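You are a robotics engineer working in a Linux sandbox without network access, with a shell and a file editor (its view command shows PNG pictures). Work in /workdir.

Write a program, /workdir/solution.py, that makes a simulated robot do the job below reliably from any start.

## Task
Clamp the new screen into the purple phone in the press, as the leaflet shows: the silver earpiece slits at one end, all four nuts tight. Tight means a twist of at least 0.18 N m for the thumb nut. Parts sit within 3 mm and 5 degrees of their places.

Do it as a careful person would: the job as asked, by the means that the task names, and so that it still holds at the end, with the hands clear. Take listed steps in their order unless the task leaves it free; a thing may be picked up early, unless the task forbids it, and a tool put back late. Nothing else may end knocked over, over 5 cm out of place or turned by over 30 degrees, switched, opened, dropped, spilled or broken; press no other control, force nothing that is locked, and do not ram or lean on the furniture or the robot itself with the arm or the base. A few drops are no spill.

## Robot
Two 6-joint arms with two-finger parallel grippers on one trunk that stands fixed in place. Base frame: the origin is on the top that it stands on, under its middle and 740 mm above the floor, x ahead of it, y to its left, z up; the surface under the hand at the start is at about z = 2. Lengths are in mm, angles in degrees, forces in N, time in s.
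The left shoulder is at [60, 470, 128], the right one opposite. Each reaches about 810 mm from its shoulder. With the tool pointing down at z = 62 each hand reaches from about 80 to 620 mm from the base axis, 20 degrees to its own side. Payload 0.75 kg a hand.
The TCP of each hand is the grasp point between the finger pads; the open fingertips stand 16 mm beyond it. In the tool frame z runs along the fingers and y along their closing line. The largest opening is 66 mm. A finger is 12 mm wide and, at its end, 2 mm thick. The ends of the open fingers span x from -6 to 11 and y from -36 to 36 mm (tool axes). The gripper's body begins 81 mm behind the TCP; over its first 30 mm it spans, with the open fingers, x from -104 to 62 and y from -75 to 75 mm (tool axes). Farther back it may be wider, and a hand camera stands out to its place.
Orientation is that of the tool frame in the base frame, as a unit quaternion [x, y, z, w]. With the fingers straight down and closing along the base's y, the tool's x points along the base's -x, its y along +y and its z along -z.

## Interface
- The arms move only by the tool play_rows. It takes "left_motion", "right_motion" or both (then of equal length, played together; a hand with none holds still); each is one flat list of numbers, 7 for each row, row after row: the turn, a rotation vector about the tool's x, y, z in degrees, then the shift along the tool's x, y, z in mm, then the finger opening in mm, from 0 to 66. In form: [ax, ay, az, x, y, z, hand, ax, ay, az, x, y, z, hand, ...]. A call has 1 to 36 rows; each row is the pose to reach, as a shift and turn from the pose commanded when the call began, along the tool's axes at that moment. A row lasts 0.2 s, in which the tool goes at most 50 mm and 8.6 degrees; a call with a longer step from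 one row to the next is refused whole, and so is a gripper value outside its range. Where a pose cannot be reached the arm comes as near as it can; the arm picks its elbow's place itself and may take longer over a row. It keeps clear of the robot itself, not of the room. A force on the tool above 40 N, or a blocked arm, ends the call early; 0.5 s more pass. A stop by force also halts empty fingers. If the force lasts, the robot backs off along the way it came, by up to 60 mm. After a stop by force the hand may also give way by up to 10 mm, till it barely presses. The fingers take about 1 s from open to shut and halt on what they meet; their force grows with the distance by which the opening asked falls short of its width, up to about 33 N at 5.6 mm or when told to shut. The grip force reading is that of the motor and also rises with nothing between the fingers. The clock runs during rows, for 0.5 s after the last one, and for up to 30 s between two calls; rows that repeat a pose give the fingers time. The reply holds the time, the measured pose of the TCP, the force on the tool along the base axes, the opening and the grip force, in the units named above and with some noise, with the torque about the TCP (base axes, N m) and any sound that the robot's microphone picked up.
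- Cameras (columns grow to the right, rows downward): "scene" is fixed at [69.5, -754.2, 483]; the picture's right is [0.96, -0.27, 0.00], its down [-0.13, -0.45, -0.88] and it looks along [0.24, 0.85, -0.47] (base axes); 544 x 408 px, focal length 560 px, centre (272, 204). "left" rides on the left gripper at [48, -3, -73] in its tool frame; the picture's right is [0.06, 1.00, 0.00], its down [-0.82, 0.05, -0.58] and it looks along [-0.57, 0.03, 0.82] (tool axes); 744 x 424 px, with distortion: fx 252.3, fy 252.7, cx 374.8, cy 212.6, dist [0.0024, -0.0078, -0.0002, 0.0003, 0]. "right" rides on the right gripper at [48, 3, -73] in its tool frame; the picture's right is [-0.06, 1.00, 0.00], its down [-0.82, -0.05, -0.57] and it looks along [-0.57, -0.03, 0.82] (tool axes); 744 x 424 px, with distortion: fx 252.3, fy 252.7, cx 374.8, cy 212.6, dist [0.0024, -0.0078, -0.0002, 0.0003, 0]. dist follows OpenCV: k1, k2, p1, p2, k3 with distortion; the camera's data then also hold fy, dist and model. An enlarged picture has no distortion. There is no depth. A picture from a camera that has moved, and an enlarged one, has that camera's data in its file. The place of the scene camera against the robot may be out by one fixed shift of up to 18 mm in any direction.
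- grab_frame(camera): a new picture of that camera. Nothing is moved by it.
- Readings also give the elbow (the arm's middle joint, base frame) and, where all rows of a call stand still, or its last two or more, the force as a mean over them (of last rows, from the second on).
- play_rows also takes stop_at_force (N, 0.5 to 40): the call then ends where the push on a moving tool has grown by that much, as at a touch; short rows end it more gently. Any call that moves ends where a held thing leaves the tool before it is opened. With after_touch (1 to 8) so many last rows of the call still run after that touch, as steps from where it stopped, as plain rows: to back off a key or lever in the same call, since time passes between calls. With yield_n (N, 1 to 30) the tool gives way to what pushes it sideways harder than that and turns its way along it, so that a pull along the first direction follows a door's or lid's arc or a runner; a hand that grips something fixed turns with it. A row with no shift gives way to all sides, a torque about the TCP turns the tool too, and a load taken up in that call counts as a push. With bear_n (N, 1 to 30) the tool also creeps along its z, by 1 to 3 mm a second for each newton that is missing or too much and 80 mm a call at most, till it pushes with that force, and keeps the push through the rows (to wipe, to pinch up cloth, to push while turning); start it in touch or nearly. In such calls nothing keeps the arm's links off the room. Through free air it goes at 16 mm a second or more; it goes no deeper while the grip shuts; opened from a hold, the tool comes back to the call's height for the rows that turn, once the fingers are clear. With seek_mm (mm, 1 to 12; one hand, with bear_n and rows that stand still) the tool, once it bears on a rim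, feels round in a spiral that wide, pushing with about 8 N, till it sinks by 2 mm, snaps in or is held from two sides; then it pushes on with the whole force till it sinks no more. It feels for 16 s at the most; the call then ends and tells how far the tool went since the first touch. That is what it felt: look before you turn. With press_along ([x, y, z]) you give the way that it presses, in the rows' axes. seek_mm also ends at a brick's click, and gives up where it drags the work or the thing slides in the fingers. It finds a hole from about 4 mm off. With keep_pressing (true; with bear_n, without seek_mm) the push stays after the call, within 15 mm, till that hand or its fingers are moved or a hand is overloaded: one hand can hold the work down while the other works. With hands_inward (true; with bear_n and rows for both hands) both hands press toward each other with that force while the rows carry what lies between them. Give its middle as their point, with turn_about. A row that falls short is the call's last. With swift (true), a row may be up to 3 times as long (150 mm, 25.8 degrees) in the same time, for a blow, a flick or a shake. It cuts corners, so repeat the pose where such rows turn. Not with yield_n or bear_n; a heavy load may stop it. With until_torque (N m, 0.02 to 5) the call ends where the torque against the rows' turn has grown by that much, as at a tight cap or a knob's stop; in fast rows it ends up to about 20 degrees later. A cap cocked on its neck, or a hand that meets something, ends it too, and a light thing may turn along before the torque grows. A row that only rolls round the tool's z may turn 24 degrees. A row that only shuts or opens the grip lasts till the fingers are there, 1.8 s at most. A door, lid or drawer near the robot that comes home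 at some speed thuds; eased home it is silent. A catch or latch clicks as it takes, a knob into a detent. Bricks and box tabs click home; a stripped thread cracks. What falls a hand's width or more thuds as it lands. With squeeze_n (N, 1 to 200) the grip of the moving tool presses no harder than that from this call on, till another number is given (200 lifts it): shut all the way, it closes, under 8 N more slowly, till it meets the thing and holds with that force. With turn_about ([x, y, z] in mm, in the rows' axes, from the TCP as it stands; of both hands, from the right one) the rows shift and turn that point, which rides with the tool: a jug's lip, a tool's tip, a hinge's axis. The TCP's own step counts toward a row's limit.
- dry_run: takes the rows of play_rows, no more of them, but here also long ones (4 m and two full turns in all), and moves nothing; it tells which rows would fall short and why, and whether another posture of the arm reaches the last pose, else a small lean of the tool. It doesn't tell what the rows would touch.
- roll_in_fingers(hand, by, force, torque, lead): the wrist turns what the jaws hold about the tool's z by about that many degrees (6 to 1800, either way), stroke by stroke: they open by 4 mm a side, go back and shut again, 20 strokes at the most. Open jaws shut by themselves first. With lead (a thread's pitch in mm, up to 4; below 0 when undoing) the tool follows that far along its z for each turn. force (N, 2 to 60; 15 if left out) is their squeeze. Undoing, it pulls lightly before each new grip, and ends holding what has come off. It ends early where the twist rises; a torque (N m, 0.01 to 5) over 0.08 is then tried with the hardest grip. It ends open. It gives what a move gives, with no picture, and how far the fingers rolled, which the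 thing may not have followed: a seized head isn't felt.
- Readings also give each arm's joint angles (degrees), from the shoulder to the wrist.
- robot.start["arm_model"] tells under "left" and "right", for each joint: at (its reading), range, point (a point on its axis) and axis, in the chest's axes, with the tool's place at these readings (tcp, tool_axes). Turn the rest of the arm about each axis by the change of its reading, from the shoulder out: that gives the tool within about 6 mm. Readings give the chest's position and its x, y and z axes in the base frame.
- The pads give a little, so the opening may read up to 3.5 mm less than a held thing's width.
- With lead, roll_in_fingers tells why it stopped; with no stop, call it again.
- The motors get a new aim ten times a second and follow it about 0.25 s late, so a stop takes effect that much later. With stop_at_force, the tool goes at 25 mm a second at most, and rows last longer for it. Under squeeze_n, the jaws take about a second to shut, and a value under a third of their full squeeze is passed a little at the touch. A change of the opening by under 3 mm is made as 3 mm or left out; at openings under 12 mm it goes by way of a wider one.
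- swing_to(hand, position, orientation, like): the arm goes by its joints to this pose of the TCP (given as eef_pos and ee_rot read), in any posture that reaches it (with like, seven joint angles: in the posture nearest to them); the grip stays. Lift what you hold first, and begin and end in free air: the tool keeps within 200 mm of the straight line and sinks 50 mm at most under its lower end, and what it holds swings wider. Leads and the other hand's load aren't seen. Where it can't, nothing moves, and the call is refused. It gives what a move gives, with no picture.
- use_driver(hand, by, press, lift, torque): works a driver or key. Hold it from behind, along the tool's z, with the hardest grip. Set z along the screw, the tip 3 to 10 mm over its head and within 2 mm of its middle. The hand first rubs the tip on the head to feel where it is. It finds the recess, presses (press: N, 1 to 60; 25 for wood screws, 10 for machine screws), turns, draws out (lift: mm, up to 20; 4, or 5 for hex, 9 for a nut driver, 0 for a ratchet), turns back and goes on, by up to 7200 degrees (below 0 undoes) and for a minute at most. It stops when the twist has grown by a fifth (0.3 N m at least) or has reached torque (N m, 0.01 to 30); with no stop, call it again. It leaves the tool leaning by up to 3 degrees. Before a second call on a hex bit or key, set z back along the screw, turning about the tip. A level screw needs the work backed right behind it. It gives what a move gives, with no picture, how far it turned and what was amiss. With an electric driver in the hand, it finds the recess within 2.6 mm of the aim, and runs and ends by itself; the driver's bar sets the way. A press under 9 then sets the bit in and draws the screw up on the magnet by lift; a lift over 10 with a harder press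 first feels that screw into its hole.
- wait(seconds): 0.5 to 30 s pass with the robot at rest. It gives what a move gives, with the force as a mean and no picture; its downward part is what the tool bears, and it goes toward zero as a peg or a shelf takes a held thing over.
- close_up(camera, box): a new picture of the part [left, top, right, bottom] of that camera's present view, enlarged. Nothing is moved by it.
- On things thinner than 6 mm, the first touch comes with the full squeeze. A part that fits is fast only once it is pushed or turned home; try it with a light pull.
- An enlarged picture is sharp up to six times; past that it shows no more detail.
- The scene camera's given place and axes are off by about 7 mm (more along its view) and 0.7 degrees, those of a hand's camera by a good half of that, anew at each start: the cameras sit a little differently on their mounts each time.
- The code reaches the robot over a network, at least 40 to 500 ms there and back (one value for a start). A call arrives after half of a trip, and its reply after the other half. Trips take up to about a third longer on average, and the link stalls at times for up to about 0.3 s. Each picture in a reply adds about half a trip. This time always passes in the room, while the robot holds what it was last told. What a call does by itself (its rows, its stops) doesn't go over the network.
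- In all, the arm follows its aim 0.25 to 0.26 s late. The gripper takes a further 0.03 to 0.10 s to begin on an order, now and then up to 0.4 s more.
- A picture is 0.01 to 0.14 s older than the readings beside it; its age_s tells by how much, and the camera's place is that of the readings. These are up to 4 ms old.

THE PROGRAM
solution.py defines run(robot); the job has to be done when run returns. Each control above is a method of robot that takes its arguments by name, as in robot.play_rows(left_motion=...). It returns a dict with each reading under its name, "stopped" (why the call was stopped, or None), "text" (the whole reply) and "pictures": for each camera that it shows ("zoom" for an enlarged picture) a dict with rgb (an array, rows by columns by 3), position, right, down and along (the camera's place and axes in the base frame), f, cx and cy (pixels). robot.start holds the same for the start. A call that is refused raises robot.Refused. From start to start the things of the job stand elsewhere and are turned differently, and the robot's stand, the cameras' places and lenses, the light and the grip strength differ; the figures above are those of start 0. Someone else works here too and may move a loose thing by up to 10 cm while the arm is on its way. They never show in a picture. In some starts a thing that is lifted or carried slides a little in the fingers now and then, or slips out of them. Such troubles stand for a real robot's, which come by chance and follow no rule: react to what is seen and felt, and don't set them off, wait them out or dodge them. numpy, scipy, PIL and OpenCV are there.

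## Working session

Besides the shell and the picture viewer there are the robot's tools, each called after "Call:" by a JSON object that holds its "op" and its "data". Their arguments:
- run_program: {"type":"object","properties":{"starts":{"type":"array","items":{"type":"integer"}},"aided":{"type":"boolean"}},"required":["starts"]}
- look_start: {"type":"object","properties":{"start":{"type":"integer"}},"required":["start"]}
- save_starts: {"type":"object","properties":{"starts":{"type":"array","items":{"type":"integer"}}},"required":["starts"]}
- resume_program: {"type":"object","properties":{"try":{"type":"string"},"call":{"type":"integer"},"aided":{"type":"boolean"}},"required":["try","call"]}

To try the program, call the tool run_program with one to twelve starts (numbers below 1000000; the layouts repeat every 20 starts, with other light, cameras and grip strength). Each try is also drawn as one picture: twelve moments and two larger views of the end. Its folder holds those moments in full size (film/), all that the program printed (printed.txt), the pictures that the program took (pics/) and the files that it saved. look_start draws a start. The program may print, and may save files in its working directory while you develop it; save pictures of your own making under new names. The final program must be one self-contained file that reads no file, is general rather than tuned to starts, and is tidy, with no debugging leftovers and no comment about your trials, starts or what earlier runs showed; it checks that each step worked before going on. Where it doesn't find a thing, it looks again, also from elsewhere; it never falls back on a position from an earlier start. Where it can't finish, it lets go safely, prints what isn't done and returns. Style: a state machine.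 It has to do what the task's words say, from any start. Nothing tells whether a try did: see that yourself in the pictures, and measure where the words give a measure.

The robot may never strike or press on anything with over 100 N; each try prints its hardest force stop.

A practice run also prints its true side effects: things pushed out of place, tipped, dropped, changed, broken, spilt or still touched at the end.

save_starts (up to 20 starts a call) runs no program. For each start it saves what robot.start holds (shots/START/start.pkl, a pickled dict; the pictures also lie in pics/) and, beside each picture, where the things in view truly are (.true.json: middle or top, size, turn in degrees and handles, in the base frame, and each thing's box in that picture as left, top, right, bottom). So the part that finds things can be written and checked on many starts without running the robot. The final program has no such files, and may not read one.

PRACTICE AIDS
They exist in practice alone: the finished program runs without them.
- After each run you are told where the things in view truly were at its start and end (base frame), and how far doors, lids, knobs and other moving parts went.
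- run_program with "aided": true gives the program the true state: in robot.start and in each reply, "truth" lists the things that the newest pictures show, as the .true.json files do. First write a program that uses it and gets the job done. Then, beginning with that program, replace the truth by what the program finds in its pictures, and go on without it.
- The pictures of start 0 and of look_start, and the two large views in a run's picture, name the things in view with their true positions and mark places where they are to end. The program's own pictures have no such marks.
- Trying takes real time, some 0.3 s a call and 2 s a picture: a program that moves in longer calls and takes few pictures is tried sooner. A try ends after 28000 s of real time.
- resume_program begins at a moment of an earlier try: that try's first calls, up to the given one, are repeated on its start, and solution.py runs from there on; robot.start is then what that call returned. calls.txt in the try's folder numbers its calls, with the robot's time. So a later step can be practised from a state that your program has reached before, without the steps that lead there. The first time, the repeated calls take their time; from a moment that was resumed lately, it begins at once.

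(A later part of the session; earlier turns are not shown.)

```bash
cd /workdir; cat src/a_geom.py src/d_arm.py
```

```text
"""Clamps a new screen into a phone in a screen press, with two arms and their hand cameras.

Lengths are in mm and angles in degrees. A pose is a 4 x 4 matrix. The world frame is the robot's
base frame; a part's frame lies in the middle of its underside (for a corner stop, under its hole).
"""
import copy
import itertools

import cv2
import numpy as np
from scipy.optimize import linear_sum_assignment
from scipy.spatial import cKDTree
from scipy.spatial.transform import Rotation


# ---------------------------------------------------------------------------------------------
# Geometry
# ---------------------------------------------------------------------------------------------

def rx(angle):
    c, s = np.cos(np.radians(angle)), np.sin(np.radians(angle))
    return np.array([[1, 0, 0], [0, c, -s], [0, s, c]])


def ry(angle):
    c, s = np.cos(np.radians(angle)), np.sin(np.radians(angle))
    return np.array([[c, 0, s], [0, 1, 0], [-s, 0, c]])


def rz(angle):
    c, s = np.cos(np.radians(angle)), np.sin(np.radians(angle))
    return np.array([[c, -s, 0], [s, c, 0], [0, 0, 1]])


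def pose(rotation, position):
    result = np.eye(4)
    result[:3, :3], result[:3, 3] = rotation, position
    return result


def flat(x=0.0, y=0.0, z=0.0, yaw=0.0):
    return pose(rz(yaw), (x, y, z))


def inverse(frame):
    return pose(frame[:3, :3].T, -frame[:3, :3].T @ frame[:3, 3])


def apply(frame, points):
    return np.asarray(points) @ frame[:3, :3].T + frame[:3, 3]


def turn_of(vector):
    return cv2.Rodrigues(np.radians(np.asarray(vector, float)))[0]


def vector_of(rotation):
    return Rotation.from_matrix(rotation).as_rotvec(degrees=True)


def nudged(frame, step):
    """The frame turned about its own origin by step[:3] and shifted by step[3:], in outer axes."""
    return pose(turn_of(step[:3]) @ frame[:3, :3], frame[:3, 3] + step[3:])


def gap_between(frame, other):
    """The step that `nudged` needs to take `other` to `frame`."""
    return np.r_[vector_of(frame[:3, :3] @ other[:3, :3].T), frame[:3, 3] - other[:3, 3]]


def raised(frame, height):
    return flat(z=height) @ frame


def yaw_of(frame):
    return np.degrees(np.arctan2(frame[1, 0] - frame[0, 1], frame[0, 0] + frame[1, 1]))


def tilt_of(frame):
    return np.degrees(np.arccos(np.clip(frame[2, 2], -1, 1)))


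def levelled(frame):
    return flat(*frame[:3, 3], yaw_of(frame))


def wrapped(angle, period=360.0):
    return (angle + period / 2) % period - period / 2


def unit(vectors):
    return vectors / (np.linalg.norm(vectors, axis=-1, keepdims=True) + 1e-12)


def hand_down(position, yaw, lean=0.0):
    """Tool pose with the fingers down and the camera looking toward yaw; lean tips the fingers that way."""
    return pose(rz(yaw) @ ry(180 - lean), position)


# ---------------------------------------------------------------------------------------------
# The arms. A hand's frame has the tool's axes and lies on the roll axis, level with the fingertips.
# ---------------------------------------------------------------------------------------------

UPPER_ARM, FOREARM, WRIST = np.array([59.5, 0.0, 300.0]), 300.0, 199.75
TIP_BEYOND, TIP_ASIDE, WIDEST = 17.2, 4.2, 66.0
JOINT_LOW, JOINT_HIGH = np.array([-120, -90, 20, -80, 12, -172]), np.array([120, 66, 172, 80, 122, 172])
JOINT_LEVER = np.radians([450, 450, 400, 217, 217, 60])
JOINT_FRICTION = np.array([0.25, 0.66, 0.42, 0.12, 0.22, 0.28])
JOINT_SAG = np.array([0, 0.17, 0.16, 1.0, 1.0, 0])
SIDEWAYS = np.array([1, 0, 0, 1, 0, 1])

# What the readings miss: joint offsets, bending under weight, the hand's turn and shift, the base's tilt.
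ERROR_SPREAD = np.r_[1.2, 1.2, 1.2, 2.5, 2.5, 2.5, 0.1, 0.1, 0.3, 0.3, 0.4, 0.4, 0.4, 1.2, 1.2, 1.2, 0.3, 0.3]


class Setback(Exception):
    """A step did not work out, and has to be begun anew."""


def tool_at(q):
    """The TCP's pose, from the shoulder, at the joint angles q."""
    upper = rz(q[0]) @ ry(q[1])
    fore = upper @ ry(q[2])
    axes = fore @ rz(q[3]) @ ry(q[4]) @ rz(q[5])
    return pose(axes, upper @ UPPER_ARM + FOREARM * fore[:, 2] + WRIST * axes[:, 2])


def joints_at(tool):
    """The elbow-up joint angles for a TCP pose; out of reach, the elbow comes out straight."""
    wrist, upper = tool[:3, 3] - WRIST * tool[:3, 2], np.linalg.norm(UPPER_ARM)
    bend = np.arccos(np.clip((wrist @ wrist - upper ** 2 - FOREARM ** 2) / (2 * upper * FOREARM), -1, 1))
    crank = np.arctan2(UPPER_ARM[0], UPPER_ARM[2])
    rise = np.arctan2(np.hypot(*wrist[:2]), wrist[2]) - np.arctan2(np.sin(bend), upper / FOREARM + np.cos(bend))
    q = np.degrees([np.arctan2(wrist[1], wrist[0]), rise - crank, bend + crank])
    rest = (rz(q[0]) @ ry(q[1] + q[2])).T @ tool[:3, :3]
    pitch = np.arccos(np.clip(rest[2, 2], -1, 1))
    return np.r_[q, np.degrees([np.arctan2(rest[1, 2], rest[0, 2]), pitch, np.arctan2(rest[2, 1], -rest[2, 0])])]


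def weight_torques(q):
    """The torque in N m that the arm's weight puts on each joint."""
    (s1, sf, s3, s4), (c1, cf, c3, c4) = (f(np.radians([q[1], q[1] + q[2], q[3], q[4]])) for f in (np.sin, np.cos))
    elbow = 3.44 * sf + 0.7 * (cf * c3 * s4 + sf * c4)
    return np.array([0, 0.94 * c1 + 5.85 * s1 + elbow, elbow, -0.7 * sf * s3 * s4, 0.7 * (sf * c3 * c4 + cf * s4), 0])


def finger_edges(gap):
    """The fingers' edges that the hand's own camera sees, in the hand's frame."""
    shape, faces = Shape(), (-UP, -UP)
    for side in (1, -1):
        def spot(x, y, z=0.0):
            return np.array([TIP_ASIDE + x, side * (gap / 2 + y), z])
        shape.edge(spot(4.2, -0.065), spot(-4.2, -0.065), faces, 0.8)
        shape.edge(spot(-5.5, 0, -1.5), spot(-17.33, 3.31, -34), faces, 2.0)
        shape.edge(spot(5.23, 2.28, -1.5), spot(9.35, 12.95, -24), faces, 1.5)
    return shape


class Arm:
    """One arm with its gripper and camera, moved by what is known of its errors and its joints' friction."""

    def __init__(self, robot, name):
        self.robot, self.name = robot, name
        self.side = side = 1 if name == 'left' else -1
        self.shoulder = np.array([60.0, 470.0 * side, 128.0])
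        axes = [[0.0593 * side, -0.8174, -0.5729], [0.9982, 0.0491 * side, 0.0332 * side], [0, -0.5739, 0.8189]]
        self.lens = pose(Rotation.from_matrix(axes).as_matrix(), (48, -3 * side, -73 - TIP_BEYOND))
        picture = robot.start['pictures'][name]
        self.focal, self.centre = picture['f'], np.array([picture['cx'], picture['cy']])
        self.half_size = np.array(picture['rgb'].shape[1::-1]) / 2
        self.gain = np.full(3, 170.0 / np.percentile(picture['rgb'], 75))
        self.errors = np.zeros(len(ERROR_SPREAD))
        self.bias, self.trim = np.zeros(6), np.zeros(6)
        self.read(robot.start)
        self.opening, self.aim, self.slack = WIDEST, None, np.zeros(3)

    # The model

    def fixings(self, errors):
        base = pose(turn_of((*errors[16:18], 0)), self.shoulder)
        return base, pose(turn_of(errors[10:13]), errors[13:16] + TIP_BEYOND * UP)

    def hand_at(self, q, errors=None):
        errors = self.errors if errors is None else errors
        base, tips = self.fixings(errors)
        return base @ tool_at(q + errors[:6] + np.r_[0, errors[6:10], 0] * weight_torques(q)) @ tips

    def joints_for(self, hand):
        base, tips = self.fixings(self.errors)
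        q = joints_at(inverse(base) @ hand @ inverse(tips)) - self.errors[:6]
        return q - np.r_[0, self.errors[6:10], 0] * weight_torques(q)

    def reaches(self, hand):
        q = self.joints_for(hand)
        return ((q > JOINT_LOW) & (q < JOINT_HIGH)).all() and q[2] + self.errors[2] > 15

    @property
    def hand(self):
        return self.hand_at(self.q)

    def read(self, reply):
        angles = np.delete(reply[self.name + '_joint angles'], 2) * np.where(SIDEWAYS, -self.side, 1)
        self.q = joints_at(pose(tool_at(angles)[:3, :3], reply[self.name + '_eef_pos'] - self.shoulder))
        self.width, self.twist = reply[self.name + '_grip_width'], reply[self.name + '_wrist_torque'][2]
        return reply

    # Moves

    def resting_aim(self, q):
        """The command under which no joint is urged away from q."""
        return q + self.bias - JOINT_SAG * weight_torques(q)

    def take_aim(self):
        """Commands the present pose anew, so that the pose which rows start from is known."""
        aim = self.resting_aim(self.q)
        tool = flat(*self.shoulder) @ tool_at(aim)
        turn = Rotation.from_matrix(tool[:3, :3]).as_quat()
        self.read(self.robot.swing_to(hand=self.name, position=tool[:3, 3].tolist(), orientation=turn.tolist()))
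        self.aim = aim

    def play(self, aims, **options):
        """Commands the joint angles one after the other, a row each."""
        if self.aim is None:
            self.take_aim()
        steps = [self.aim]
        for aim in aims:
            leap = np.abs(gap_between(tool_at(aim), tool_at(steps[-1])))
            parts = int(max(np.linalg.norm(leap[:3]) / 8, np.linalg.norm(leap[3:]) / 46)) + 1
            steps += list(np.linspace(steps[-1], aim, parts + 1)[1:])
        for first in range(1, len(steps), 36):
            shifts = [inverse(tool_at(self.aim)) @ tool_at(aim) for aim in steps[first:first + 36]]
            rows = np.concatenate([np.r_[vector_of(shift[:3, :3]), shift[:3, 3], self.opening] for shift in shifts])
            reply = self.read(self.robot.play_rows(**{self.name + '_motion': rows.tolist()}, **options))
            self.aim = steps[first + len(shifts) - 1]
            if reply['stopped']:
                self.aim = None
                raise Setback(f'the {self.name} arm was stopped: {reply["stopped"]}')
            if 'out of reach' in reply['text']:
                self.take_aim()

    def follow(self, path, free=True):
        """Leads the joints along a path against their friction; in free air it learns from the miss."""
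        moving = np.abs(np.array(path) - self.q).max(0) * JOINT_LEVER > 0.2
        path = np.where(moving, path, self.q)
        ways = np.sign(np.diff(path, axis=0, prepend=[self.q]))
        aims = [self.resting_aim(q) + way * JOINT_FRICTION for q, way in zip(path, ways)]
        self.play(aims + aims[-1:] + [self.resting_aim(path[-1])])
        if free:
            self.bias = np.clip(self.bias + 0.15 * np.clip(path[-1] - self.q, -0.4, 0.4) * moving, -1, 1)

    def straight(self, start, end, pace):
        """The joint path of a straight move between two hand poses, pace mm a row."""
        gap = gap_between(end, start)
        rows = int(max(np.linalg.norm(gap[:3]) / 6, np.linalg.norm(gap[3:]) / pace)) + 1
        return [self.joints_for(nudged(start, gap * share)) for share in np.arange(1, rows + 1) / rows]

    def move(self, hand, pace=15.0, free=True):
        if not self.reaches(hand):
            raise Setback(f'the {self.name} arm cannot reach a pose')
        self.follow(self.straight(self.hand, hand, pace), free)

    def hover(self, hand, within, tries=6):
        """Comes down to a pose, each joint always from the same side, until it is met within so many mm.

        The joints stay loaded, so that `sink` can go on from here without any lost motion.
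        """
        if not self.reaches(hand):
            raise Setback(f'the {self.name} arm cannot reach a pose')
        q, top = self.joints_for(hand), self.joints_for(raised(hand, 6))
        ways = np.sign(q - top + 0.03 * SIDEWAYS)[[5, 1, 2, 3, 4, 5]]
        path = [top - 0.3 * ways * SIDEWAYS] * 2 + [top, (top + q) / 2, q]
        for attempt in range(tries):
            back = np.sign(path[0] - self.q)
            self.play([self.resting_aim(step) + self.trim + way * JOINT_FRICTION
                       for step, way in zip(path, [back, back, ways, ways, ways])])
            self.trim = np.clip(self.trim + max(0.8 / (attempt + 1), 0.35) * np.clip(q - self.q, -0.6, 0.6), -1, 1)
            miss = gap_between(hand, self.hand)
            if np.linalg.norm(miss * (0.5, 0.5, 1, 1, 1, 0.25)) < within * (1 + 0.1 * attempt):
                break
        outward, spot = rz(q[0])[:, 0], tool_at(q)[:3, 3]
        amends = 0.6 * (miss[3:] @ outward * outward + miss[5] * UP)
        easing = np.radians(ways[0] * JOINT_FRICTION[0]) * np.cross(UP, spot)
        self.slack = tool_at(self.aim)[:3, 3] - spot + amends - easing

    def sink(self, hand, pace=3.0):
        """Goes on from a hover to a pose under it, by a pure shift. Returns how far the hand stays over it."""
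        start, end = tool_at(self.aim), tool_at(self.joints_for(hand))[:3, 3] + self.slack
        rows = int(np.linalg.norm(end - start[:3, 3]) / pace) + 1
        self.play([joints_at(pose(start[:3, :3], spot)) for spot in np.linspace(start[:3, 3], end, rows + 1)[1:]])
        return self.hand[2, 3] - hand[2, 3]

    def lower(self, hand, within):
        """Sinks to a pose, and on by what is missing until it is less than `within` over it. Returns that height."""
        extra = -0.4
        while True:
            over = self.sink(raised(hand, -extra)) - extra
            if over < within or extra > 2.5:
                return over
            extra += np.clip(over, 0.8, 1.5)

    def rub(self, hand, shift):
        """Sinks from a hover until something near the pose holds the hand up, and slides on it by a shift."""
        for depth in np.arange(2, 10, 1.5):
            if self.sink(raised(hand, -depth)) > 2.5:
                break
        aim, goal = raised(hand, -depth), self.hand[:2, 3] + shift
        for _ in range(6):
            if np.linalg.norm(goal - self.hand[:2, 3]) > 0.8:
                aim = flat(*(goal - self.hand[:2, 3])) @ aim
                self.sink(aim)

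    def wiggle(self, radial, tangential):
        """Circles the command level round its place, so that a part which bears on an edge slides off it."""
        start = tool_at(self.aim)
        angles = np.radians(np.arange(180, 541, 45))
        circle = np.c_[radial * np.cos(angles), tangential * np.sin(angles), 0 * angles] @ rz(self.q[0]).T
        self.play([joints_at(flat(*step) @ start) for step in (*circle, np.zeros(3))])

    def roll(self, by, pace=22.0, dip=0.0, **options):
        """Dips the hand and turns the wrist alone, pace degrees a row. Returns why it was stopped, or None."""
        if self.aim is None:
            self.take_aim()
        turns = np.linspace(0, by, min(int(abs(by) / pace) + 2, 36))
        rows = [value for turn in turns for value in (0, 0, turn, 0, 0, dip, self.opening)]
        reply = self.read(self.robot.play_rows(**{self.name + '_motion': rows}, **options))
        followed = not reply['stopped'] and 'out of reach' not in reply['text']
        self.aim = joints_at(tool_at(self.aim) @ flat(z=dip, yaw=by)) if followed else None
        return reply['stopped']

    def set_fingers(self, opening, **options):
        """Opens or shuts the fingers, with the arm at ease where it is."""
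        self.opening = min(opening, WIDEST)
        if self.aim is None:
            self.read(self.robot.play_rows(**{self.name + '_motion': [0] * 6 + [self.opening]}, **options))
        else:
            self.play([self.resting_aim(self.q)], **options)

    # Pictures

    def shoot(self, points=None, gap=None):
        """A picture from the hand's camera, enlarged round some points if given; gap is that of the fingers."""
        if points is None:
            picture = self.robot.grab_frame(camera=self.name)['pictures'][self.name]
        else:
            local = apply(inverse(self.hand @ self.lens), points)
            pixels = self.focal * local[:, :2] / np.maximum(local[:, 2:], 20) + self.centre
            low, high = (np.clip(end, 0, 2 * self.half_size) for end in (pixels.min(0), pixels.max(0)))
            half = np.clip(max((high - low) / 2 / self.half_size), 1 / 5, 0.99) * self.half_size
            middle = np.clip((low + high) / 2, half, 2 * self.half_size - half)
            box = np.r_[middle - half, middle + half].clip(0).tolist()
            picture = self.robot.close_up(camera=self.name, box=box)['pictures']['zoom']
        shot = Shot(picture, self.gain, self.hand @ self.lens)
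        if gap != 0:
            self.mask_fingers(shot, self.width if gap is None else gap)
        return shot

    def mask_fingers(self, shot, gap):
        outline = np.array([(6, -0.8, 1), (-6, -0.8, 1), (-20.6, 3.2, -40), (13.3, 21.4, -40), (13.3, 50, -40), (6, 2.4, 1)])
        for side in (1, -1):
            corners = apply(self.hand, (outline + (TIP_ASIDE, gap / 2, 0)) * (1, side, 1))
            near, far, inner, knee, wide, outer = shot.pixels(corners)
            down, out = 12 * (inner - far), 12 * (wide - knee)
            shot.mask([near, far, far + down, knee + out + down, knee + out, knee, outer])

    def find_fingers(self):
        """Finds where the camera truly sits against the fingertips. Returns whether they were seen well."""
        shape = finger_edges(self.width)
        shot = self.shoot(apply(self.hand, [(0, y, z) for y in (-45, 45) for z in (-20, 20)]), gap=0)
        shot.camera = pose(rx(180), (0, 0, 0)) @ self.lens
        guesses = [pose(rx(180), shot.camera[:3, 2] * depth) for depth in np.arange(-24, 25, 1.5)]
        fits = [Fit([shot], shape, guess, (0.4, 0.4, 0.4, 9, 9, 9), reaches=(10, 6, 4, 2))
                for _, guess in match(shot, shape, guesses, 14, 0.5)[:4]]
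        best = max(fits, key=lambda fit: fit.count)
        if best.quality > 0.6:
            self.lens = flat(*-(rx(180) @ best.frame[:3, 3])) @ self.lens
        return best.quality > 0.6


def calibrate(arms, sightings, press):
    """Solves for the arms' errors and the press's pose, so that all sightings of the press agree.

    A sighting is (arm, joint angles, the press's pose in the camera's frame, weights of its six misfits).
    """
    count = len(ERROR_SPREAD)

    def unpack(values):
        errors = {arm.name: values[3 + k * count:3 + (k + 1) * count] for k, arm in enumerate(arms)}
        return flat(*values[:2], press[2, 3], values[2]), errors

    def misfits(values):
        guess, errors = unpack(values)
        return np.concatenate([weights @ gap_between(arm.hand_at(q, errors[arm.name]) @ arm.lens @ seen, guess)
                               for arm, q, seen, weights in sightings])

    values = np.concatenate([[*press[:2, 3], yaw_of(press)]] + [arm.errors for arm in arms])
    prior = np.r_[np.zeros(3), np.tile(ERROR_SPREAD, len(arms)) ** -2]
    for sweep in range(4):
        misfit = misfits(values)
        slopes = np.array([misfits(values + 1e-4 * step) - misfit for step in np.eye(len(values))]).T / 1e-4
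        size = np.linalg.norm(misfit.reshape(-1, 6), axis=1)
        trust = np.repeat(1 / (1 + (size / 4) ** 2 * (sweep > 1)), 6)
        normal = slopes.T @ (trust[:, None] * slopes) + np.diag(prior)
        values = values - np.linalg.solve(normal, slopes.T @ (trust * misfit) + prior * values)
    press, errors = unpack(values)
    for arm in arms:
        arm.errors = errors[arm.name]
    return press
```

```bash
cd /workdir; cp -r src src_bak_044; python3 build.py; grep -n "slabdrop\|inject" solution.py | head; wc -l solution.py; cat build.py
```

```text
1987 lines
1987 solution.py
"""build.py [final] | [resume RUN CALL STATE] [set 'python code'] [exp file]"""
import sys, glob, pickle, base64, zlib
src = '\n\n'.join(open(f).read().rstrip('\n') + '\n' for f in sorted(glob.glob('/workdir/src/*.py')))
a = sys.argv[1:]
if a[:1] != ['final']:
    settings = ''
    while a:
        if a[0] == 'resume':
            d = glob.glob(f'/workdir/runs/{a[1]}*')[0]; cps = pickle.load(open(d + '/dev.pkl', 'rb'))['cps']
            key = next(k for k in cps if k[0] == int(a[2]) and (k[1] == a[3] or not any(j == (int(a[2]), a[3]) for j in cps)))
            log = pickle.load(open(d + '/dev.pkl', 'rb'))['log']; last = [r for c, n, kw, r in log if c <= key[0] and 'left_eef_pos' in r][-1]
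            settings += f'RESUME.append(({key[0]}, {a[3]!r}, {base64.b64encode(zlib.compress(cps[key]))!r}, {last["left_eef_pos"] + last["right_eef_pos"] + [last["t"]]!r}))\n'; print(d, key); a = a[4:]
        elif a[0] == 'set': settings += a[1] + '\n'; a = a[2:]
        elif a[0] == 'exp': settings += open(a[1]).read() + '\n'; a = a[2:]
    src += open('/workdir/dev/wrap.py').read().replace('#SETTINGS', settings)
compile(src, 'solution.py', 'exec'); open('/workdir/solution.py', 'w').write(src); print(len(src.splitlines()), 'lines')
```

Call:
{"op": "run_program", "data": {"starts": [85,86,87,88,89,90,91,92,93,94,95,96]}}

```text
start 85: the program ran to its end; ended at 1720 s after 1090 calls; force stops 0; side effects: none; picture: runs/045_start85/film.png
truly, at the start (base frame, mm): corner stop middle [209.0, 170.0, 8.0], turned 90.0 degrees; corner stop middle [436.0, 254.0, 8.0], turned 171.0 degrees; corner stop middle [186.0, 282.0, 8.0], turned 50.0 degrees; corner stop middle [250.0, 249.0, 8.0], turned 22.0 degrees; base pad middle [370.0, 102.0, 12.0], turned -90.0 degrees; glued phone body middle [355.0, 252.0, 6.0], turned -90.0 degrees; new screen middle [370.0, -45.0, 10.0], turned -88.0 degrees; top pad middle [434.0, -250.0, 6.0], turned 163.0 degrees; pressure plate middle [218.0, -238.0, 20.0], turned 170.0 degrees; nylon spacer middle [262.0, 346.0, 6.0], turned 167.0 degrees; nylon spacer middle [258.0, 192.0, 7.0], turned 24.0 degrees; nylon spacer middle [156.0, 136.0, 6.0], turned 141.0 degrees; nylon spacer middle [434.0, 179.0, 7.0], turned -29.0 degrees; thumb nut middle [439.0, 107.0, 9.0], turned -98.0 degrees; thumb nut middle [334.0, -170.0, 9.0], turned -55.0 degrees; thumb nut middle [439.0, -116.0, 9.0], turned 86.0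 degrees
truly, at the end (base frame, mm): corner stop middle [219.0, 94.0, 24.0], turned 90.0 degrees; corner stop middle [219.0, -34.0, 24.0], turned 179.0 degrees; corner stop middle [282.0, -34.0, 24.0], turned -90.0 degrees; corner stop middle [281.0, 94.0, 24.0], turned 0.0 degrees; base pad middle [250.0, 30.0, 20.0], turned -90.0 degrees; glued phone body middle [250.0, 29.0, 27.0], turned -90.0 degrees; new screen middle [250.0, 30.0, 30.0], turned -90.0 degrees; top pad middle [250.0, 31.0, 35.0], turned -90.0 degrees; pressure plate middle [250.0, 30.0, 57.0], turned -90.0 degrees; nylon spacer middle [296.0, -1.0, 54.0], turned -3.0 degrees; nylon spacer middle [204.0, 62.0, 54.0], turned 4.0 degrees; nylon spacer middle [204.0, -1.0, 54.0], turned -128.0 degrees; nylon spacer middle [295.0, 63.0, 54.0], turned -52.0 degrees; thumb nut middle [296.0, 62.0, 66.0], turned -178.0 degrees; thumb nut middle [296.0, -2.0, 66.0], turned 35.0 degrees; thumb nut middle [204.0, -2.0, 66.0], turned -17.0 degrees
[1090] Done: the screen is clamped and all four nuts are tight.
calls 1090 sim 1720 real 6539 cpu 51

start 86: the program ran to its end; ended at 1980 s after 1001 calls; force stops 0; side effects: none; picture: runs/045_start86/film.png
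truly, at the start (base frame, mm): corner stop middle [248.0, 238.0, 8.0], turned 2.0 degrees; corner stop middle [247.0, 337.0, 8.0], turned 14.0 degrees; corner stop middle [196.0, 401.0, 7.0], turned -159.0 degrees; corner stop middle [163.0, 350.0, 8.0], turned 7.0 degrees; base pad middle [367.0, 162.0, 12.0], turned -95.0 degrees; glued phone body middle [316.0, 319.0, 6.0], turned 84.0 degrees; new screen middle [370.0, -2.0, 10.0], turned -93.0 degrees; top pad middle [398.0, -155.0, 6.0], turned 89.0 degrees; pressure plate middle [182.0, -110.0, 20.0], turned 171.0 degrees; nylon spacer middle [176.0, 253.0, 7.0], turned 145.0 degrees; nylon spacer middle [388.0, 263.0, 7.0], turned -65.0 degrees; nylon spacer middle [158.0, 4.0, 6.0], turned -118.0 degrees; nylon spacer middle [441.0, 251.0, 7.0], turned -101.0 degrees; thumb nut middle [448.0, 127.0, 9.0], turned -76.0 degrees; thumb nut middle [454.0, 0.0, 9.0], turned -165.0 degrees; thumb nut middle [322.0, -135.0, 9.0], turned -80.0 degrees
truly, at the end (base frame, mm): corner stop middle [281.0, 144.0, 24.0], turned 0.0 degrees; corner stop middle [219.0, 144.0, 24.0], turned 90.0 degrees; corner stop middle [218.0, 16.0, 24.0], turned -180.0 degrees; corner stop middle [281.0, 16.0, 24.0], turned -91.0 degrees; base pad middle [251.0, 80.0, 20.0], turned -90.0 degrees; glued phone body middle [250.0, 80.0, 27.0], turned -90.0 degrees; new screen middle [251.0, 80.0, 30.0], turned -90.0 degrees; top pad middle [251.0, 80.0, 35.0], turned 90.0 degrees; pressure plate middle [250.0, 81.0, 57.0], turned -90.0 degrees; nylon spacer middle [205.0, 112.0, 54.0], turned 143.0 degrees; nylon spacer middle [296.0, 49.0, 54.0], turned 104.0 degrees; nylon spacer middle [204.0, 49.0, 54.0], turned 96.0 degrees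; nylon spacer middle [296.0, 112.0, 54.0], turned -142.0 degrees; thumb nut middle [296.0, 112.0, 66.0], turned -52.0 degrees; thumb nut middle [204.0, 112.0, 66.0], turned 32.0 degrees; thumb nut middle [204.0, 48.0, 66.0], turned -87.0 degrees
[392] Setback in insert: the spacer does not go in
[1001] Done: the screen is clamped and all four nuts are tight.
calls 1001 sim 1980 real 6528 cpu 53

start 87: the program ran to its end; ended at 2063 s after 991 calls; force stops 0; side effects: none; picture: runs/045_start87/film.png
truly, at the start (base frame, mm): corner stop middle [116.0, 352.0, 8.0], turned 15.0 degrees; corner stop middle [248.0, 297.0, 8.0], turned -16.0 degrees; corner stop middle [125.0, 262.0, 8.0], turned 76.0 degrees; corner stop middle [357.0, 353.0, 8.0], turned -81.0 degrees; base pad middle [320.0, 202.0, 12.0], turned -90.0 degrees; glued phone body middle [266.0, 432.0, 6.0], turned -172.0 degrees; new screen middle [320.0, 58.0, 10.0], turned -90.0 degrees; top pad middle [416.0, -182.0, 6.0], turned 162.0 degrees; pressure plate middle [135.0, -100.0, 20.0], turned -18.0 degrees; nylon spacer middle [345.0, 307.0, 7.0], turned 3.0 degrees; nylon spacer middle [397.0, 400.0, 7.0], turned -21.0 degrees; nylon spacer middle [342.0, -109.0, 7.0], turned 100.0 degrees; nylon spacer middle [182.0, 328.0, 7.0], turned -16.0 degrees; thumb nut middle [390.0, 140.0, 9.0], turned -166.0 degrees; thumb nut middle [381.0, 85.0, 9.0], turned -21.0 degrees; thumb nut middle [405.0, -10.0, 9.0], turned -24.0 degrees
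truly, at the end (base frame, mm): corner stop middle [232.0, 65.0, 24.0], turned -89.0 degrees; corner stop middle [231.0, 194.0, 24.0], turned 0.0 degrees; corner stop middle [169.0, 195.0, 24.0], turned 90.0 degrees; corner stop middle [169.0, 65.0, 24.0], turned 179.0 degrees; glued phone body middle [201.0, 129.0, 27.0], turned -90.0 degrees; new screen middle [201.0, 128.0, 30.0], turned -90.0 degrees; top pad middle [201.0, 130.0, 35.0], turned -90.0 degrees; pressure plate middle [200.0, 129.0, 57.0], turned -90.0 degrees; nylon spacer middle [245.0, 99.0, 54.0], turned 91.0 degrees; nylon spacer middle [155.0, 98.0, 54.0], turned 137.0 degrees; thumb nut middle [246.0, 98.0, 66.0], turned 49.0 degrees; thumb nut middle [154.0, 162.0, 66.0], turned 8.0 degrees; thumb nut middle [246.0, 162.0, 66.0], turned 0.0 degrees; thumb nut middle [154.0, 98.0, 66.0], turned -55.0 degrees; lens cloth middle [306.0, -521.0, 20.0], its own corners [[214.0, -490.0, 6.0], [228.0, -569.0, 13.0], [384.0, -522.0, 3.0], [337.0, -416.0, 3.0]], 27% lying open; dust brush middle [350.0, -318.0, 7.0], turned 0.0 degrees
[14] Setback in measure_arms: the left arm was stopped: stopped in row 4 (left hand): the arm was blocked (upper arm on something outside); the commanded pose is now the measured one
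[193] Setback in bring: the left arm was stopped: stopped in row 6 (left hand): the held thing left the tool; the commanded pose is now the measured one
[197] Looking for the base pad again.
[527] Setback in insert: the thumb nut does not go in
[991] Done: the screen is clamped and all four nuts are tight.
calls 991 sim 2062 real 6527 cpu 58

start 88: the program ran to its end; ended at 1727 s after 1001 calls; force stops 0; side effects: none; picture: runs/045_start88/film.png
truly, at the start (base frame, mm): corner stop middle [479.0, 280.0, 7.0], turned -125.0 degrees; corner stop middle [162.0, 220.0, 8.0], turned -52.0 degrees; corner stop middle [290.0, 317.0, 8.0], turned -19.0 degrees; corner stop middle [257.0, 201.0, 8.0], turned 148.0 degrees; base pad middle [370.0, 102.0, 12.0], turned -90.0 degrees; glued phone body middle [380.0, 273.0, 6.0], turned -104.0 degrees; new screen middle [370.0, -42.0, 10.0], turned -90.0 degrees; top pad middle [352.0, -225.0, 6.0], turned 88.0 degrees; pressure plate middle [228.0, -243.0, 20.0], turned 76.0 degrees; nylon spacer middle [162.0, 328.0, 7.0], turned 122.0 degrees; nylon spacer middle [309.0, 164.0, 7.0], turned 114.0 degrees; nylon spacer middle [155.0, 112.0, 6.0], turned -159.0 degrees; nylon spacer middle [435.0, 147.0, 7.0], turned 100.0 degrees; thumb nut middle [454.0, 83.0, 9.0], turned 126.0 degrees; thumb nut middle [452.0, -37.0, 9.0], turned -79.0 degrees; thumb nut middle [458.0, -96.0, 9.0], turned -80.0 degrees
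truly, at the end (base frame, mm): corner stop middle [281.0, -34.0, 24.0], turned -90.0 degrees; corner stop middle [281.0, 95.0, 24.0], turned 0.0 degrees; corner stop middle [219.0, -35.0, 24.0], turned -180.0 degrees; corner stop middle [219.0, 95.0, 24.0], turned 90.0 degrees; base pad middle [250.0, 30.0, 20.0], turned -90.0 degrees; glued phone body middle [250.0, 30.0, 27.0], turned -90.0 degrees; new screen middle [250.0, 30.0, 30.0], turned -90.0 degrees; top pad middle [250.0, 30.0, 35.0], turned 90.0 degrees; pressure plate middle [250.0, 30.0, 57.0], turned 90.0 degrees; nylon spacer middle [204.0, -2.0, 54.0], turned -164.0 degrees; nylon spacer middle [297.0, -2.0, 54.0], turned -23.0 degrees; thumb nut middle [296.0, 62.0, 66.0], turned -175.0 degrees; thumb nut middle [204.0, 62.0, 66.0], turned 23.0 degrees; thumb nut middle [204.0, -2.0, 66.0], turned -178.0 degrees; thumb nut middle [296.0, -2.0, 66.0], turned -48.0 degrees; mist bottle middle [300.0, -365.0, 50.0], turned -90.0 degrees
[248] Setback in grasp: the right arm was stopped: stopped in row 1 (right hand): the held thing left the tool; the commanded pose is now the measured one
[252] Looking for the screen again.
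[1001] Done: the screen is clamped and all four nuts are tight.
calls 1001 sim 1727 real 5269 cpu 62

start 89: the program ran to its end; ended at 1792 s after 951 calls; force stops 0; side effects: none; picture: runs/045_start89/film.png
truly, at the start (base frame, mm): corner stop middle [229.0, 214.0, 8.0], turned -9.0 degrees; corner stop middle [169.0, 230.0, 8.0], turned -170.0 degrees; corner stop middle [380.0, 309.0, 8.0], turned -59.0 degrees; corner stop middle [265.0, 278.0, 8.0], turned -111.0 degrees; base pad middle [370.0, 102.0, 12.0], turned -90.0 degrees; glued phone body middle [391.0, 220.0, 6.0], turned 1.0 degrees; new screen middle [369.0, -42.0, 10.0], turned -89.0 degrees; top pad middle [380.0, -205.0, 6.0], turned -94.0 degrees; pressure plate middle [155.0, -197.0, 19.0], turned -15.0 degrees; nylon spacer middle [323.0, 295.0, 7.0], turned 53.0 degrees; nylon spacer middle [169.0, 304.0, 7.0], turned -55.0 degrees; nylon spacer middle [432.0, 102.0, 7.0], turned -118.0 degrees; nylon spacer middle [428.0, 139.0, 7.0], turned 8.0 degrees; thumb nut middle [436.0, 16.0, 9.0], turned -97.0 degrees; thumb nut middle [427.0, -42.0, 9.0], turned -93.0 degrees; thumb nut middle [437.0, -93.0, 9.0], turned -95.0 degrees
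truly, at the end (base frame, mm): corner stop middle [282.0, 94.0, 24.0], turned 1.0 degrees; corner stop middle [218.0, 94.0, 24.0], turned 90.0 degrees; corner stop middle [219.0, -35.0, 24.0], turned -180.0 degrees; corner stop middle [281.0, -35.0, 24.0], turned -91.0 degrees; base pad middle [250.0, 30.0, 20.0], turned -90.0 degrees; glued phone body middle [251.0, 29.0, 27.0], turned -90.0 degrees; new screen middle [251.0, 29.0, 30.0], turned -90.0 degrees; top pad middle [250.0, 30.0, 35.0], turned -90.0 degrees; pressure plate middle [249.0, 30.0, 57.0], turned -90.0 degrees; nylon spacer middle [296.0, -2.0, 54.0], turned -141.0 degrees; nylon spacer middle [204.0, -1.0, 54.0], turned 23.0 degrees; thumb nut middle [296.0, 62.0, 66.0], turned 12.0 degrees; thumb nut middle [204.0, 62.0, 66.0], turned -152.0 degrees; thumb nut middle [296.0, -2.0, 66.0], turned -91.0 degrees; thumb nut middle [204.0, -2.0, 66.0], turned -164.0 degrees; mist bottle middle [300.0, -365.0, 50.0], turned -90.0 degrees
[951] Done: the screen is clamped and all four nuts are tight.
calls 951 sim 1792 real 5655 cpu 48

start 90: the program ran to its end; ended at 1832 s after 993 calls; force stops 0; side effects: none; picture: runs/045_start90/film.png
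truly, at the start (base frame, mm): corner stop middle [154.0, -61.0, 8.0], turned 108.0 degrees; corner stop middle [399.0, 195.0, 8.0], turned 37.0 degrees; corner stop middle [267.0, 267.0, 8.0], turned -147.0 degrees; corner stop middle [131.0, 269.0, 8.0], turned 71.0 degrees; base pad middle [324.0, 154.0, 12.0], turned -88.0 degrees; glued phone body middle [292.0, 376.0, 6.0], turned -79.0 degrees; new screen middle [320.0, 8.0, 10.0], turned -90.0 degrees; top pad middle [312.0, -191.0, 6.0], turned -97.0 degrees; pressure plate middle [136.0, -198.0, 20.0], turned -56.0 degrees; nylon spacer middle [389.0, 303.0, 7.0], turned 145.0 degrees; nylon spacer middle [380.0, 352.0, 7.0], turned 163.0 degrees; nylon spacer middle [200.0, 325.0, 7.0], turned 149.0 degrees; nylon spacer middle [382.0, -214.0, 7.0], turned -136.0 degrees; thumb nut middle [388.0, 78.0, 9.0], turned -156.0 degrees; thumb nut middle [411.0, -4.0, 9.0], turned -90.0 degrees; thumb nut middle [382.0, -62.0, 9.0], turned -45.0 degrees
truly, at the end (base frame, mm): corner stop middle [169.0, 15.0, 24.0], turned -180.0 degrees; corner stop middle [231.0, 144.0, 24.0], turned 0.0 degrees; corner stop middle [232.0, 16.0, 24.0], turned -90.0 degrees; corner stop middle [168.0, 144.0, 24.0], turned 90.0 degrees; base pad middle [200.0, 80.0, 20.0], turned -90.0 degrees; glued phone body middle [200.0, 80.0, 27.0], turned -90.0 degrees; new screen middle [200.0, 79.0, 30.0], turned -90.0 degrees; top pad middle [201.0, 80.0, 35.0], turned -90.0 degrees; pressure plate middle [200.0, 79.0, 57.0], turned -90.0 degrees; nylon spacer middle [154.0, 111.0, 54.0], turned 175.0 degrees; nylon spacer middle [246.0, 48.0, 54.0], turned -16.0 degrees; nylon spacer middle [246.0, 112.0, 54.0], turned 82.0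 degrees; nylon spacer middle [155.0, 48.0, 54.0], turned -117.0 degrees; thumb nut middle [154.0, 112.0, 66.0], turned -140.0 degrees; thumb nut middle [246.0, 112.0, 66.0], turned -21.0 degrees; thumb nut middle [154.0, 48.0, 66.0], turned -99.0 degrees
[993] Done: the screen is clamped and all four nuts are tight.
calls 993 sim 1832 real 5673 cpu 49

start 91: the program ran to its end; ended at 1951 s after 968 calls; force stops 0; side effects: none; picture: runs/045_start91/film.png
truly, at the start (base frame, mm): corner stop middle [402.0, 309.0, 8.0], turned -169.0 degrees; corner stop middle [257.0, 386.0, 8.0], turned 45.0 degrees; corner stop middle [159.0, 318.0, 7.0], turned 82.0 degrees; corner stop middle [249.0, 278.0, 8.0], turned -134.0 degrees; base pad middle [370.0, 202.0, 12.0], turned -90.0 degrees; glued phone body middle [354.0, 429.0, 6.0], turned -91.0 degrees; new screen middle [370.0, 58.0, 10.0], turned -90.0 degrees; top pad middle [426.0, -186.0, 6.0], turned -179.0 degrees; pressure plate middle [214.0, -131.0, 20.0], turned 171.0 degrees; nylon spacer middle [316.0, 295.0, 7.0], turned 115.0 degrees; nylon spacer middle [267.0, -35.0, 7.0], turned 55.0 degrees; nylon spacer middle [424.0, 426.0, 7.0], turned -105.0 degrees; nylon spacer middle [430.0, 213.0, 7.0], turned 44.0 degrees; thumb nut middle [435.0, 96.0, 9.0], turned -90.0 degrees; thumb nut middle [447.0, 35.0, 9.0], turned -86.0 degrees; thumb nut middle [390.0, -41.0, 9.0], turned -74.0 degrees
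truly, at the end (base frame, mm): corner stop middle [219.0, 195.0, 24.0], turned 90.0 degrees; corner stop middle [281.0, 66.0, 24.0], turned -90.0 degrees; corner stop middle [281.0, 194.0, 24.0], turned 0.0 degrees; corner stop middle [218.0, 66.0, 24.0], turned -180.0 degrees; base pad middle [251.0, 130.0, 20.0], turned -90.0 degrees; glued phone body middle [251.0, 130.0, 27.0], turned -90.0 degrees; new screen middle [250.0, 129.0, 30.0], turned -90.0 degrees; top pad middle [250.0, 130.0, 35.0], turned 90.0 degrees; pressure plate middle [251.0, 131.0, 57.0], turned -90.0 degrees; nylon spacer middle [296.0, 163.0, 54.0], turned 5.0 degrees; nylon spacer middle [296.0, 98.0, 54.0], turned -57.0 degrees; nylon spacer middle [204.0, 98.0, 54.0], turned -84.0 degrees; nylon spacer middle [204.0, 163.0, 54.0], turned 53.0 degrees; thumb nut middle [296.0, 162.0, 66.0], turned -118.0 degrees; thumb nut middle [296.0, 98.0, 66.0], turned -112.0 degrees; thumb nut middle [204.0, 162.0, 66.0], turned 1.0 degrees
[114] Looking for the corner stop again.
[968] Done: the screen is clamped and all four nuts are tight.
calls 968 sim 1951 real 6251 cpu 63

start 92: the program ran to its end; ended at 1432 s after 871 calls; force stops 0; side effects: none; picture: runs/045_start92/film.png
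truly, at the start (base frame, mm): corner stop middle [123.0, 315.0, 8.0], turned 109.0 degrees; corner stop middle [130.0, 179.0, 8.0], turned 83.0 degrees; corner stop middle [379.0, 231.0, 8.0], turned -35.0 degrees; corner stop middle [181.0, 242.0, 8.0], turned 168.0 degrees; base pad middle [322.0, 107.0, 12.0], turned -91.0 degrees; glued phone body middle [305.0, 252.0, 6.0], turned -90.0 degrees; new screen middle [320.0, -42.0, 10.0], turned -90.0 degrees; top pad middle [239.0, -188.0, 6.0], turned -99.0 degrees; pressure plate middle [121.0, -229.0, 20.0], turned 4.0 degrees; nylon spacer middle [431.0, 308.0, 6.0], turned 88.0 degrees; nylon spacer middle [198.0, 168.0, 7.0], turned -73.0 degrees; nylon spacer middle [179.0, 303.0, 7.0], turned -153.0 degrees; nylon spacer middle [381.0, 139.0, 7.0], turned 2.0 degrees; thumb nut middle [400.0, 6.0, 9.0], turned -100.0 degrees; thumb nut middle [379.0, -61.0, 9.0], turned -98.0 degrees; thumb nut middle [393.0, -125.0, 9.0], turned -104.0 degrees
truly, at the end (base frame, mm): corner stop middle [169.0, -34.0, 24.0], turned -180.0 degrees; corner stop middle [168.0, 94.0, 24.0], turned 90.0 degrees; corner stop middle [231.0, 95.0, 24.0], turned 0.0 degrees; corner stop middle [231.0, -34.0, 24.0], turned -90.0 degrees; base pad middle [200.0, 29.0, 20.0], turned -90.0 degrees; glued phone body middle [200.0, 30.0, 27.0], turned -90.0 degrees; new screen middle [200.0, 30.0, 30.0], turned -90.0 degrees; top pad middle [201.0, 32.0, 35.0], turned -90.0 degrees; pressure plate middle [200.0, 30.0, 57.0], turned 90.0 degrees; nylon spacer middle [154.0, -2.0, 54.0], turned 39.0 degrees; nylon spacer middle [246.0, -1.0, 54.0], turned -101.0 degrees; thumb nut middle [246.0, 62.0, 66.0], turned -61.0 degrees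; thumb nut middle [154.0, -2.0, 66.0], turned 174.0 degrees; thumb nut middle [246.0, -2.0, 66.0], turned -179.0 degrees; thumb nut middle [154.0, 62.0, 66.0], turned -101.0 degrees; dust brush middle [350.0, -418.0, 7.0], turned 0.0 degrees
[352] Looking for the spacer again.
[871] Done: the screen is clamped and all four nuts are tight.
calls 871 sim 1432 real 4735 cpu 51

start 93: the program ran to its end; ended at 2245 s after 1096 calls; force stops 0; side effects: none; picture: runs/045_start93/film.png
truly, at the start (base frame, mm): corner stop middle [116.0, 246.0, 8.0], turned 136.0 degrees; corner stop middle [176.0, 168.0, 8.0], turned -76.0 degrees; corner stop middle [106.0, 183.0, 7.0], turned 129.0 degrees; corner stop middle [208.0, 231.0, 8.0], turned 151.0 degrees; base pad middle [321.0, 106.0, 12.0], turned -81.0 degrees; glued phone body middle [335.0, 236.0, 6.0], turned -5.0 degrees; new screen middle [320.0, -42.0, 10.0], turned -90.0 degrees; top pad middle [283.0, -227.0, 6.0], turned -101.0 degrees; pressure plate middle [121.0, -244.0, 20.0], turned 2.0 degrees; nylon spacer middle [397.0, 153.0, 7.0], turned -129.0 degrees; nylon spacer middle [311.0, 350.0, 5.0], turned 176.0 degrees; nylon spacer middle [244.0, 279.0, 7.0], turned -82.0 degrees; nylon spacer middle [387.0, 109.0, 7.0], turned -77.0 degrees; thumb nut middle [395.0, -12.0, 9.0], turned 81.0 degrees; thumb nut middle [407.0, -97.0, 9.0], turned 178.0 degrees; thumb nut middle [395.0, -166.0, 9.0], turned -134.0 degrees
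truly, at the end (base frame, mm): corner stop middle [168.0, -35.0, 24.0], turned 180.0 degrees; corner stop middle [232.0, 95.0, 24.0], turned -1.0 degrees; corner stop middle [169.0, 95.0, 24.0], turned 94.0 degrees; corner stop middle [232.0, -35.0, 24.0], turned -90.0 degrees; base pad middle [200.0, 31.0, 20.0], turned -90.0 degrees; glued phone body middle [201.0, 31.0, 27.0], turned -90.0 degrees; new screen middle [201.0, 31.0, 30.0], turned -90.0 degrees; top pad middle [200.0, 29.0, 35.0], turned -90.0 degrees; pressure plate middle [200.0, 30.0, 57.0], turned 90.0 degrees; nylon spacer middle [247.0, 61.0, 54.0], turned -134.0 degrees; nylon spacer middle [246.0, -2.0, 54.0], turned 94.0 degrees; nylon spacer middle [155.0, 61.0, 54.0], turned -38.0 degrees; thumb nut middle [246.0, -2.0, 66.0], turned -65.0 degrees; thumb nut middle [246.0, 62.0, 66.0], turned -177.0 degrees; thumb nut middle [154.0, 62.0, 66.0], turned 27.0 degrees; thumb nut middle [154.0, -2.0, 66.0], turned -4.0 degrees
[82] Looking for the corner stop again.
[195] Setback in bring: the left arm was stopped: stopped in row 4 (left hand): the held thing left the tool; the commanded pose is now the measured one
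[199] Looking for the base pad again.
[271] Setback in bring: the right arm was stopped: stopped in row 14 (right hand): the held thing left the tool; the commanded pose is now the measured one
[275] Looking for the screen again.
[289] The screen does not sit well.
[1096] Done: the screen is clamped and all four nuts are tight.
calls 1096 sim 2245 real 8382 cpu 82

start 94: the program ran to its end; ended at 1685 s after 977 calls; force stops 0; side effects: none; picture: runs/045_start94/film.png
truly, at the start (base frame, mm): corner stop middle [285.0, 324.0, 8.0], turned -121.0 degrees; corner stop middle [184.0, 286.0, 8.0], turned 6.0 degrees; corner stop middle [236.0, 364.0, 8.0], turned -87.0 degrees; base pad middle [370.0, 202.0, 12.0], turned -90.0 degrees; glued phone body middle [356.0, 364.0, 6.0], turned -86.0 degrees; new screen middle [370.0, 58.0, 10.0], turned -90.0 degrees; top pad middle [424.0, -173.0, 6.0], turned -129.0 degrees; pressure plate middle [230.0, -144.0, 20.0], turned -1.0 degrees; nylon spacer middle [446.0, 273.0, 7.0], turned 78.0 degrees; nylon spacer middle [285.0, 394.0, 7.0], turned -109.0 degrees; nylon spacer middle [455.0, 185.0, 7.0], turned -135.0 degrees; nylon spacer middle [427.0, 349.0, 7.0], turned 61.0 degrees; thumb nut middle [449.0, 111.0, 9.0], turned -74.0 degrees; thumb nut middle [441.0, 58.0, 9.0], turned -96.0 degrees; thumb nut middle [457.0, 6.0, 9.0], turned -155.0 degrees; thumb nut middle [295.0, -46.0, 9.0], turned 96.0 degrees
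truly, at the end (base frame, mm): corner stop middle [219.0, 195.0, 24.0], turned 90.0 degrees; corner stop middle [281.0, 65.0, 24.0], turned -89.0 degrees; corner stop middle [281.0, 195.0, 24.0], turned 0.0 degrees; corner stop middle [218.0, 66.0, 24.0], turned -178.0 degrees; base pad middle [251.0, 131.0, 20.0], turned -90.0 degrees; glued phone body middle [249.0, 129.0, 27.0], turned -91.0 degrees; new screen middle [249.0, 129.0, 30.0], turned -91.0 degrees; top pad middle [250.0, 130.0, 35.0], turned 90.0 degrees; pressure plate middle [251.0, 130.0, 57.0], turned 90.0 degrees; nylon spacer middle [296.0, 98.0, 54.0], turned 19.0 degrees; nylon spacer middle [296.0, 163.0, 54.0], turned 166.0 degrees; nylon spacer middle [204.0, 99.0, 54.0], turned 45.0 degrees; thumb nut middle [296.0, 98.0, 66.0], turned -34.0 degrees; thumb nut middle [296.0, 162.0, 66.0], turned 33.0 degrees; thumb nut middle [204.0, 98.0, 66.0], turned -161.0 degrees; thumb nut middle [204.0, 162.0, 66.0], turned 69.0 degrees
[977] Done: the screen is clamped and all four nuts are tight.
calls 977 sim 1685 real 5389 cpu 54

start 95: the program ran to its end; ended at 1519 s after 985 calls; force stops 0; side effects: none; picture: runs/045_start95/film.png
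truly, at the start (base frame, mm): corner stop middle [115.0, 254.0, 8.0], turned 63.0 degrees; corner stop middle [103.0, 142.0, 7.0], turned -137.0 degrees; corner stop middle [168.0, 223.0, 8.0], turned -14.0 degrees; corner stop middle [106.0, -13.0, 7.0], turned -11.0 degrees; base pad middle [320.0, 152.0, 12.0], turned -90.0 degrees; glued phone body middle [352.0, 308.0, 6.0], turned -107.0 degrees; new screen middle [320.0, 8.0, 10.0], turned -90.0 degrees; top pad middle [337.0, -188.0, 6.0], turned -77.0 degrees; pressure plate middle [169.0, -183.0, 20.0], turned 34.0 degrees; nylon spacer middle [141.0, 360.0, 7.0], turned -11.0 degrees; nylon spacer middle [386.0, 179.0, 7.0], turned 143.0 degrees; nylon spacer middle [179.0, 319.0, 7.0], turned -114.0 degrees; nylon spacer middle [221.0, 258.0, 7.0], turned -112.0 degrees; thumb nut middle [394.0, 129.0, 9.0], turned -114.0 degrees; thumb nut middle [385.0, 56.0, 9.0], turned -103.0 degrees; thumb nut middle [379.0, -37.0, 9.0], turned -92.0 degrees
truly, at the end (base frame, mm): corner stop middle [169.0, 143.0, 24.0], turned 89.0 degrees; corner stop middle [167.0, 15.0, 24.0], turned 179.0 degrees; corner stop middle [231.0, 142.0, 24.0], turned -1.0 degrees; corner stop middle [230.0, 14.0, 24.0], turned -91.0 degrees; base pad middle [200.0, 77.0, 20.0], turned -91.0 degrees; glued phone body middle [199.0, 79.0, 27.0], turned -91.0 degrees; new screen middle [199.0, 80.0, 30.0], turned -91.0 degrees; top pad middle [200.0, 78.0, 35.0], turned -91.0 degrees; pressure plate middle [200.0, 78.0, 57.0], turned 89.0 degrees; nylon spacer middle [154.0, 111.0, 54.0], turned -173.0 degrees; nylon spacer middle [246.0, 110.0, 54.0], turned 171.0 degrees; nylon spacer middle [245.0, 45.0, 54.0], turned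 81.0 degrees; thumb nut middle [246.0, 110.0, 66.0], turned -36.0 degrees; thumb nut middle [154.0, 111.0, 66.0], turned -106.0 degrees; thumb nut middle [153.0, 47.0, 66.0], turned -112.0 degrees; thumb nut middle [245.0, 46.0, 66.0], turned -169.0 degrees
[507] Setback in insert: the thumb nut does not go in
[985] Done: the screen is clamped and all four nuts are tight.
calls 985 sim 1519 real 5057 cpu 49

start 96: the program ran to its end; ended at 1926 s after 1043 calls; force stops 0; side effects: none; picture: runs/045_start96/film.png
truly, at the start (base frame, mm): corner stop middle [454.0, 323.0, 8.0], turned 110.0 degrees; corner stop middle [279.0, 294.0, 8.0], turned -171.0 degrees; corner stop middle [234.0, 216.0, 8.0], turned 15.0 degrees; corner stop middle [514.0, 308.0, 8.0], turned 88.0 degrees; base pad middle [425.0, 113.0, 12.0], turned -90.0 degrees; glued phone body middle [440.0, 248.0, 6.0], turned 0.0 degrees; new screen middle [415.0, -37.0, 10.0], turned -89.0 degrees; top pad middle [403.0, -259.0, 6.0], turned -169.0 degrees; pressure plate middle [233.0, -187.0, 20.0], turned -37.0 degrees; nylon spacer middle [208.0, 265.0, 6.0], turned 100.0 degrees; nylon spacer middle [306.0, 206.0, 7.0], turned -142.0 degrees; nylon spacer middle [333.0, 307.0, 7.0], turned 92.0 degrees; nylon spacer middle [510.0, 135.0, 7.0], turned -65.0 degrees; thumb nut middle [488.0, 49.0, 9.0], turned -108.0 degrees; thumb nut middle [486.0, -26.0, 9.0], turned -95.0 degrees; thumb nut middle [405.0, -150.0, 9.0], turned -89.0 degrees
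truly, at the end (base frame, mm): corner stop middle [331.0, 92.0, 24.0], turned 0.0 degrees; corner stop middle [266.0, -35.0, 24.0], turned 179.0 degrees; corner stop middle [329.0, -36.0, 24.0], turned -91.0 degrees; corner stop middle [269.0, 94.0, 24.0], turned 90.0 degrees; base pad middle [299.0, 28.0, 20.0], turned -91.0 degrees; glued phone body middle [299.0, 29.0, 27.0], turned -91.0 degrees; new screen middle [300.0, 28.0, 30.0], turned -91.0 degrees; top pad middle [299.0, 29.0, 35.0], turned 89.0 degrees; pressure plate middle [298.0, 28.0, 57.0], turned -91.0 degrees; nylon spacer middle [253.0, 61.0, 54.0], turned 102.0 degrees; nylon spacer middle [252.0, -2.0, 54.0], turned -65.0 degrees; nylon spacer middle [345.0, 60.0, 54.0], turned -9.0 degrees; nylon spacer middle [343.0, -4.0, 54.0], turned -108.0 degrees; thumb nut middle [345.0, 60.0, 66.0], turned 121.0 degrees; thumb nut middle [253.0, 62.0, 66.0], turned -132.0 degrees; thumb nut middle [252.0, -2.0, 66.0], turned -98.0 degrees
[449] Setback in insert: the thumb nut does not go in
[1043] Done: the screen is clamped and all four nuts are tight.
calls 1043 sim 1925 real 6464 cpu 47
```

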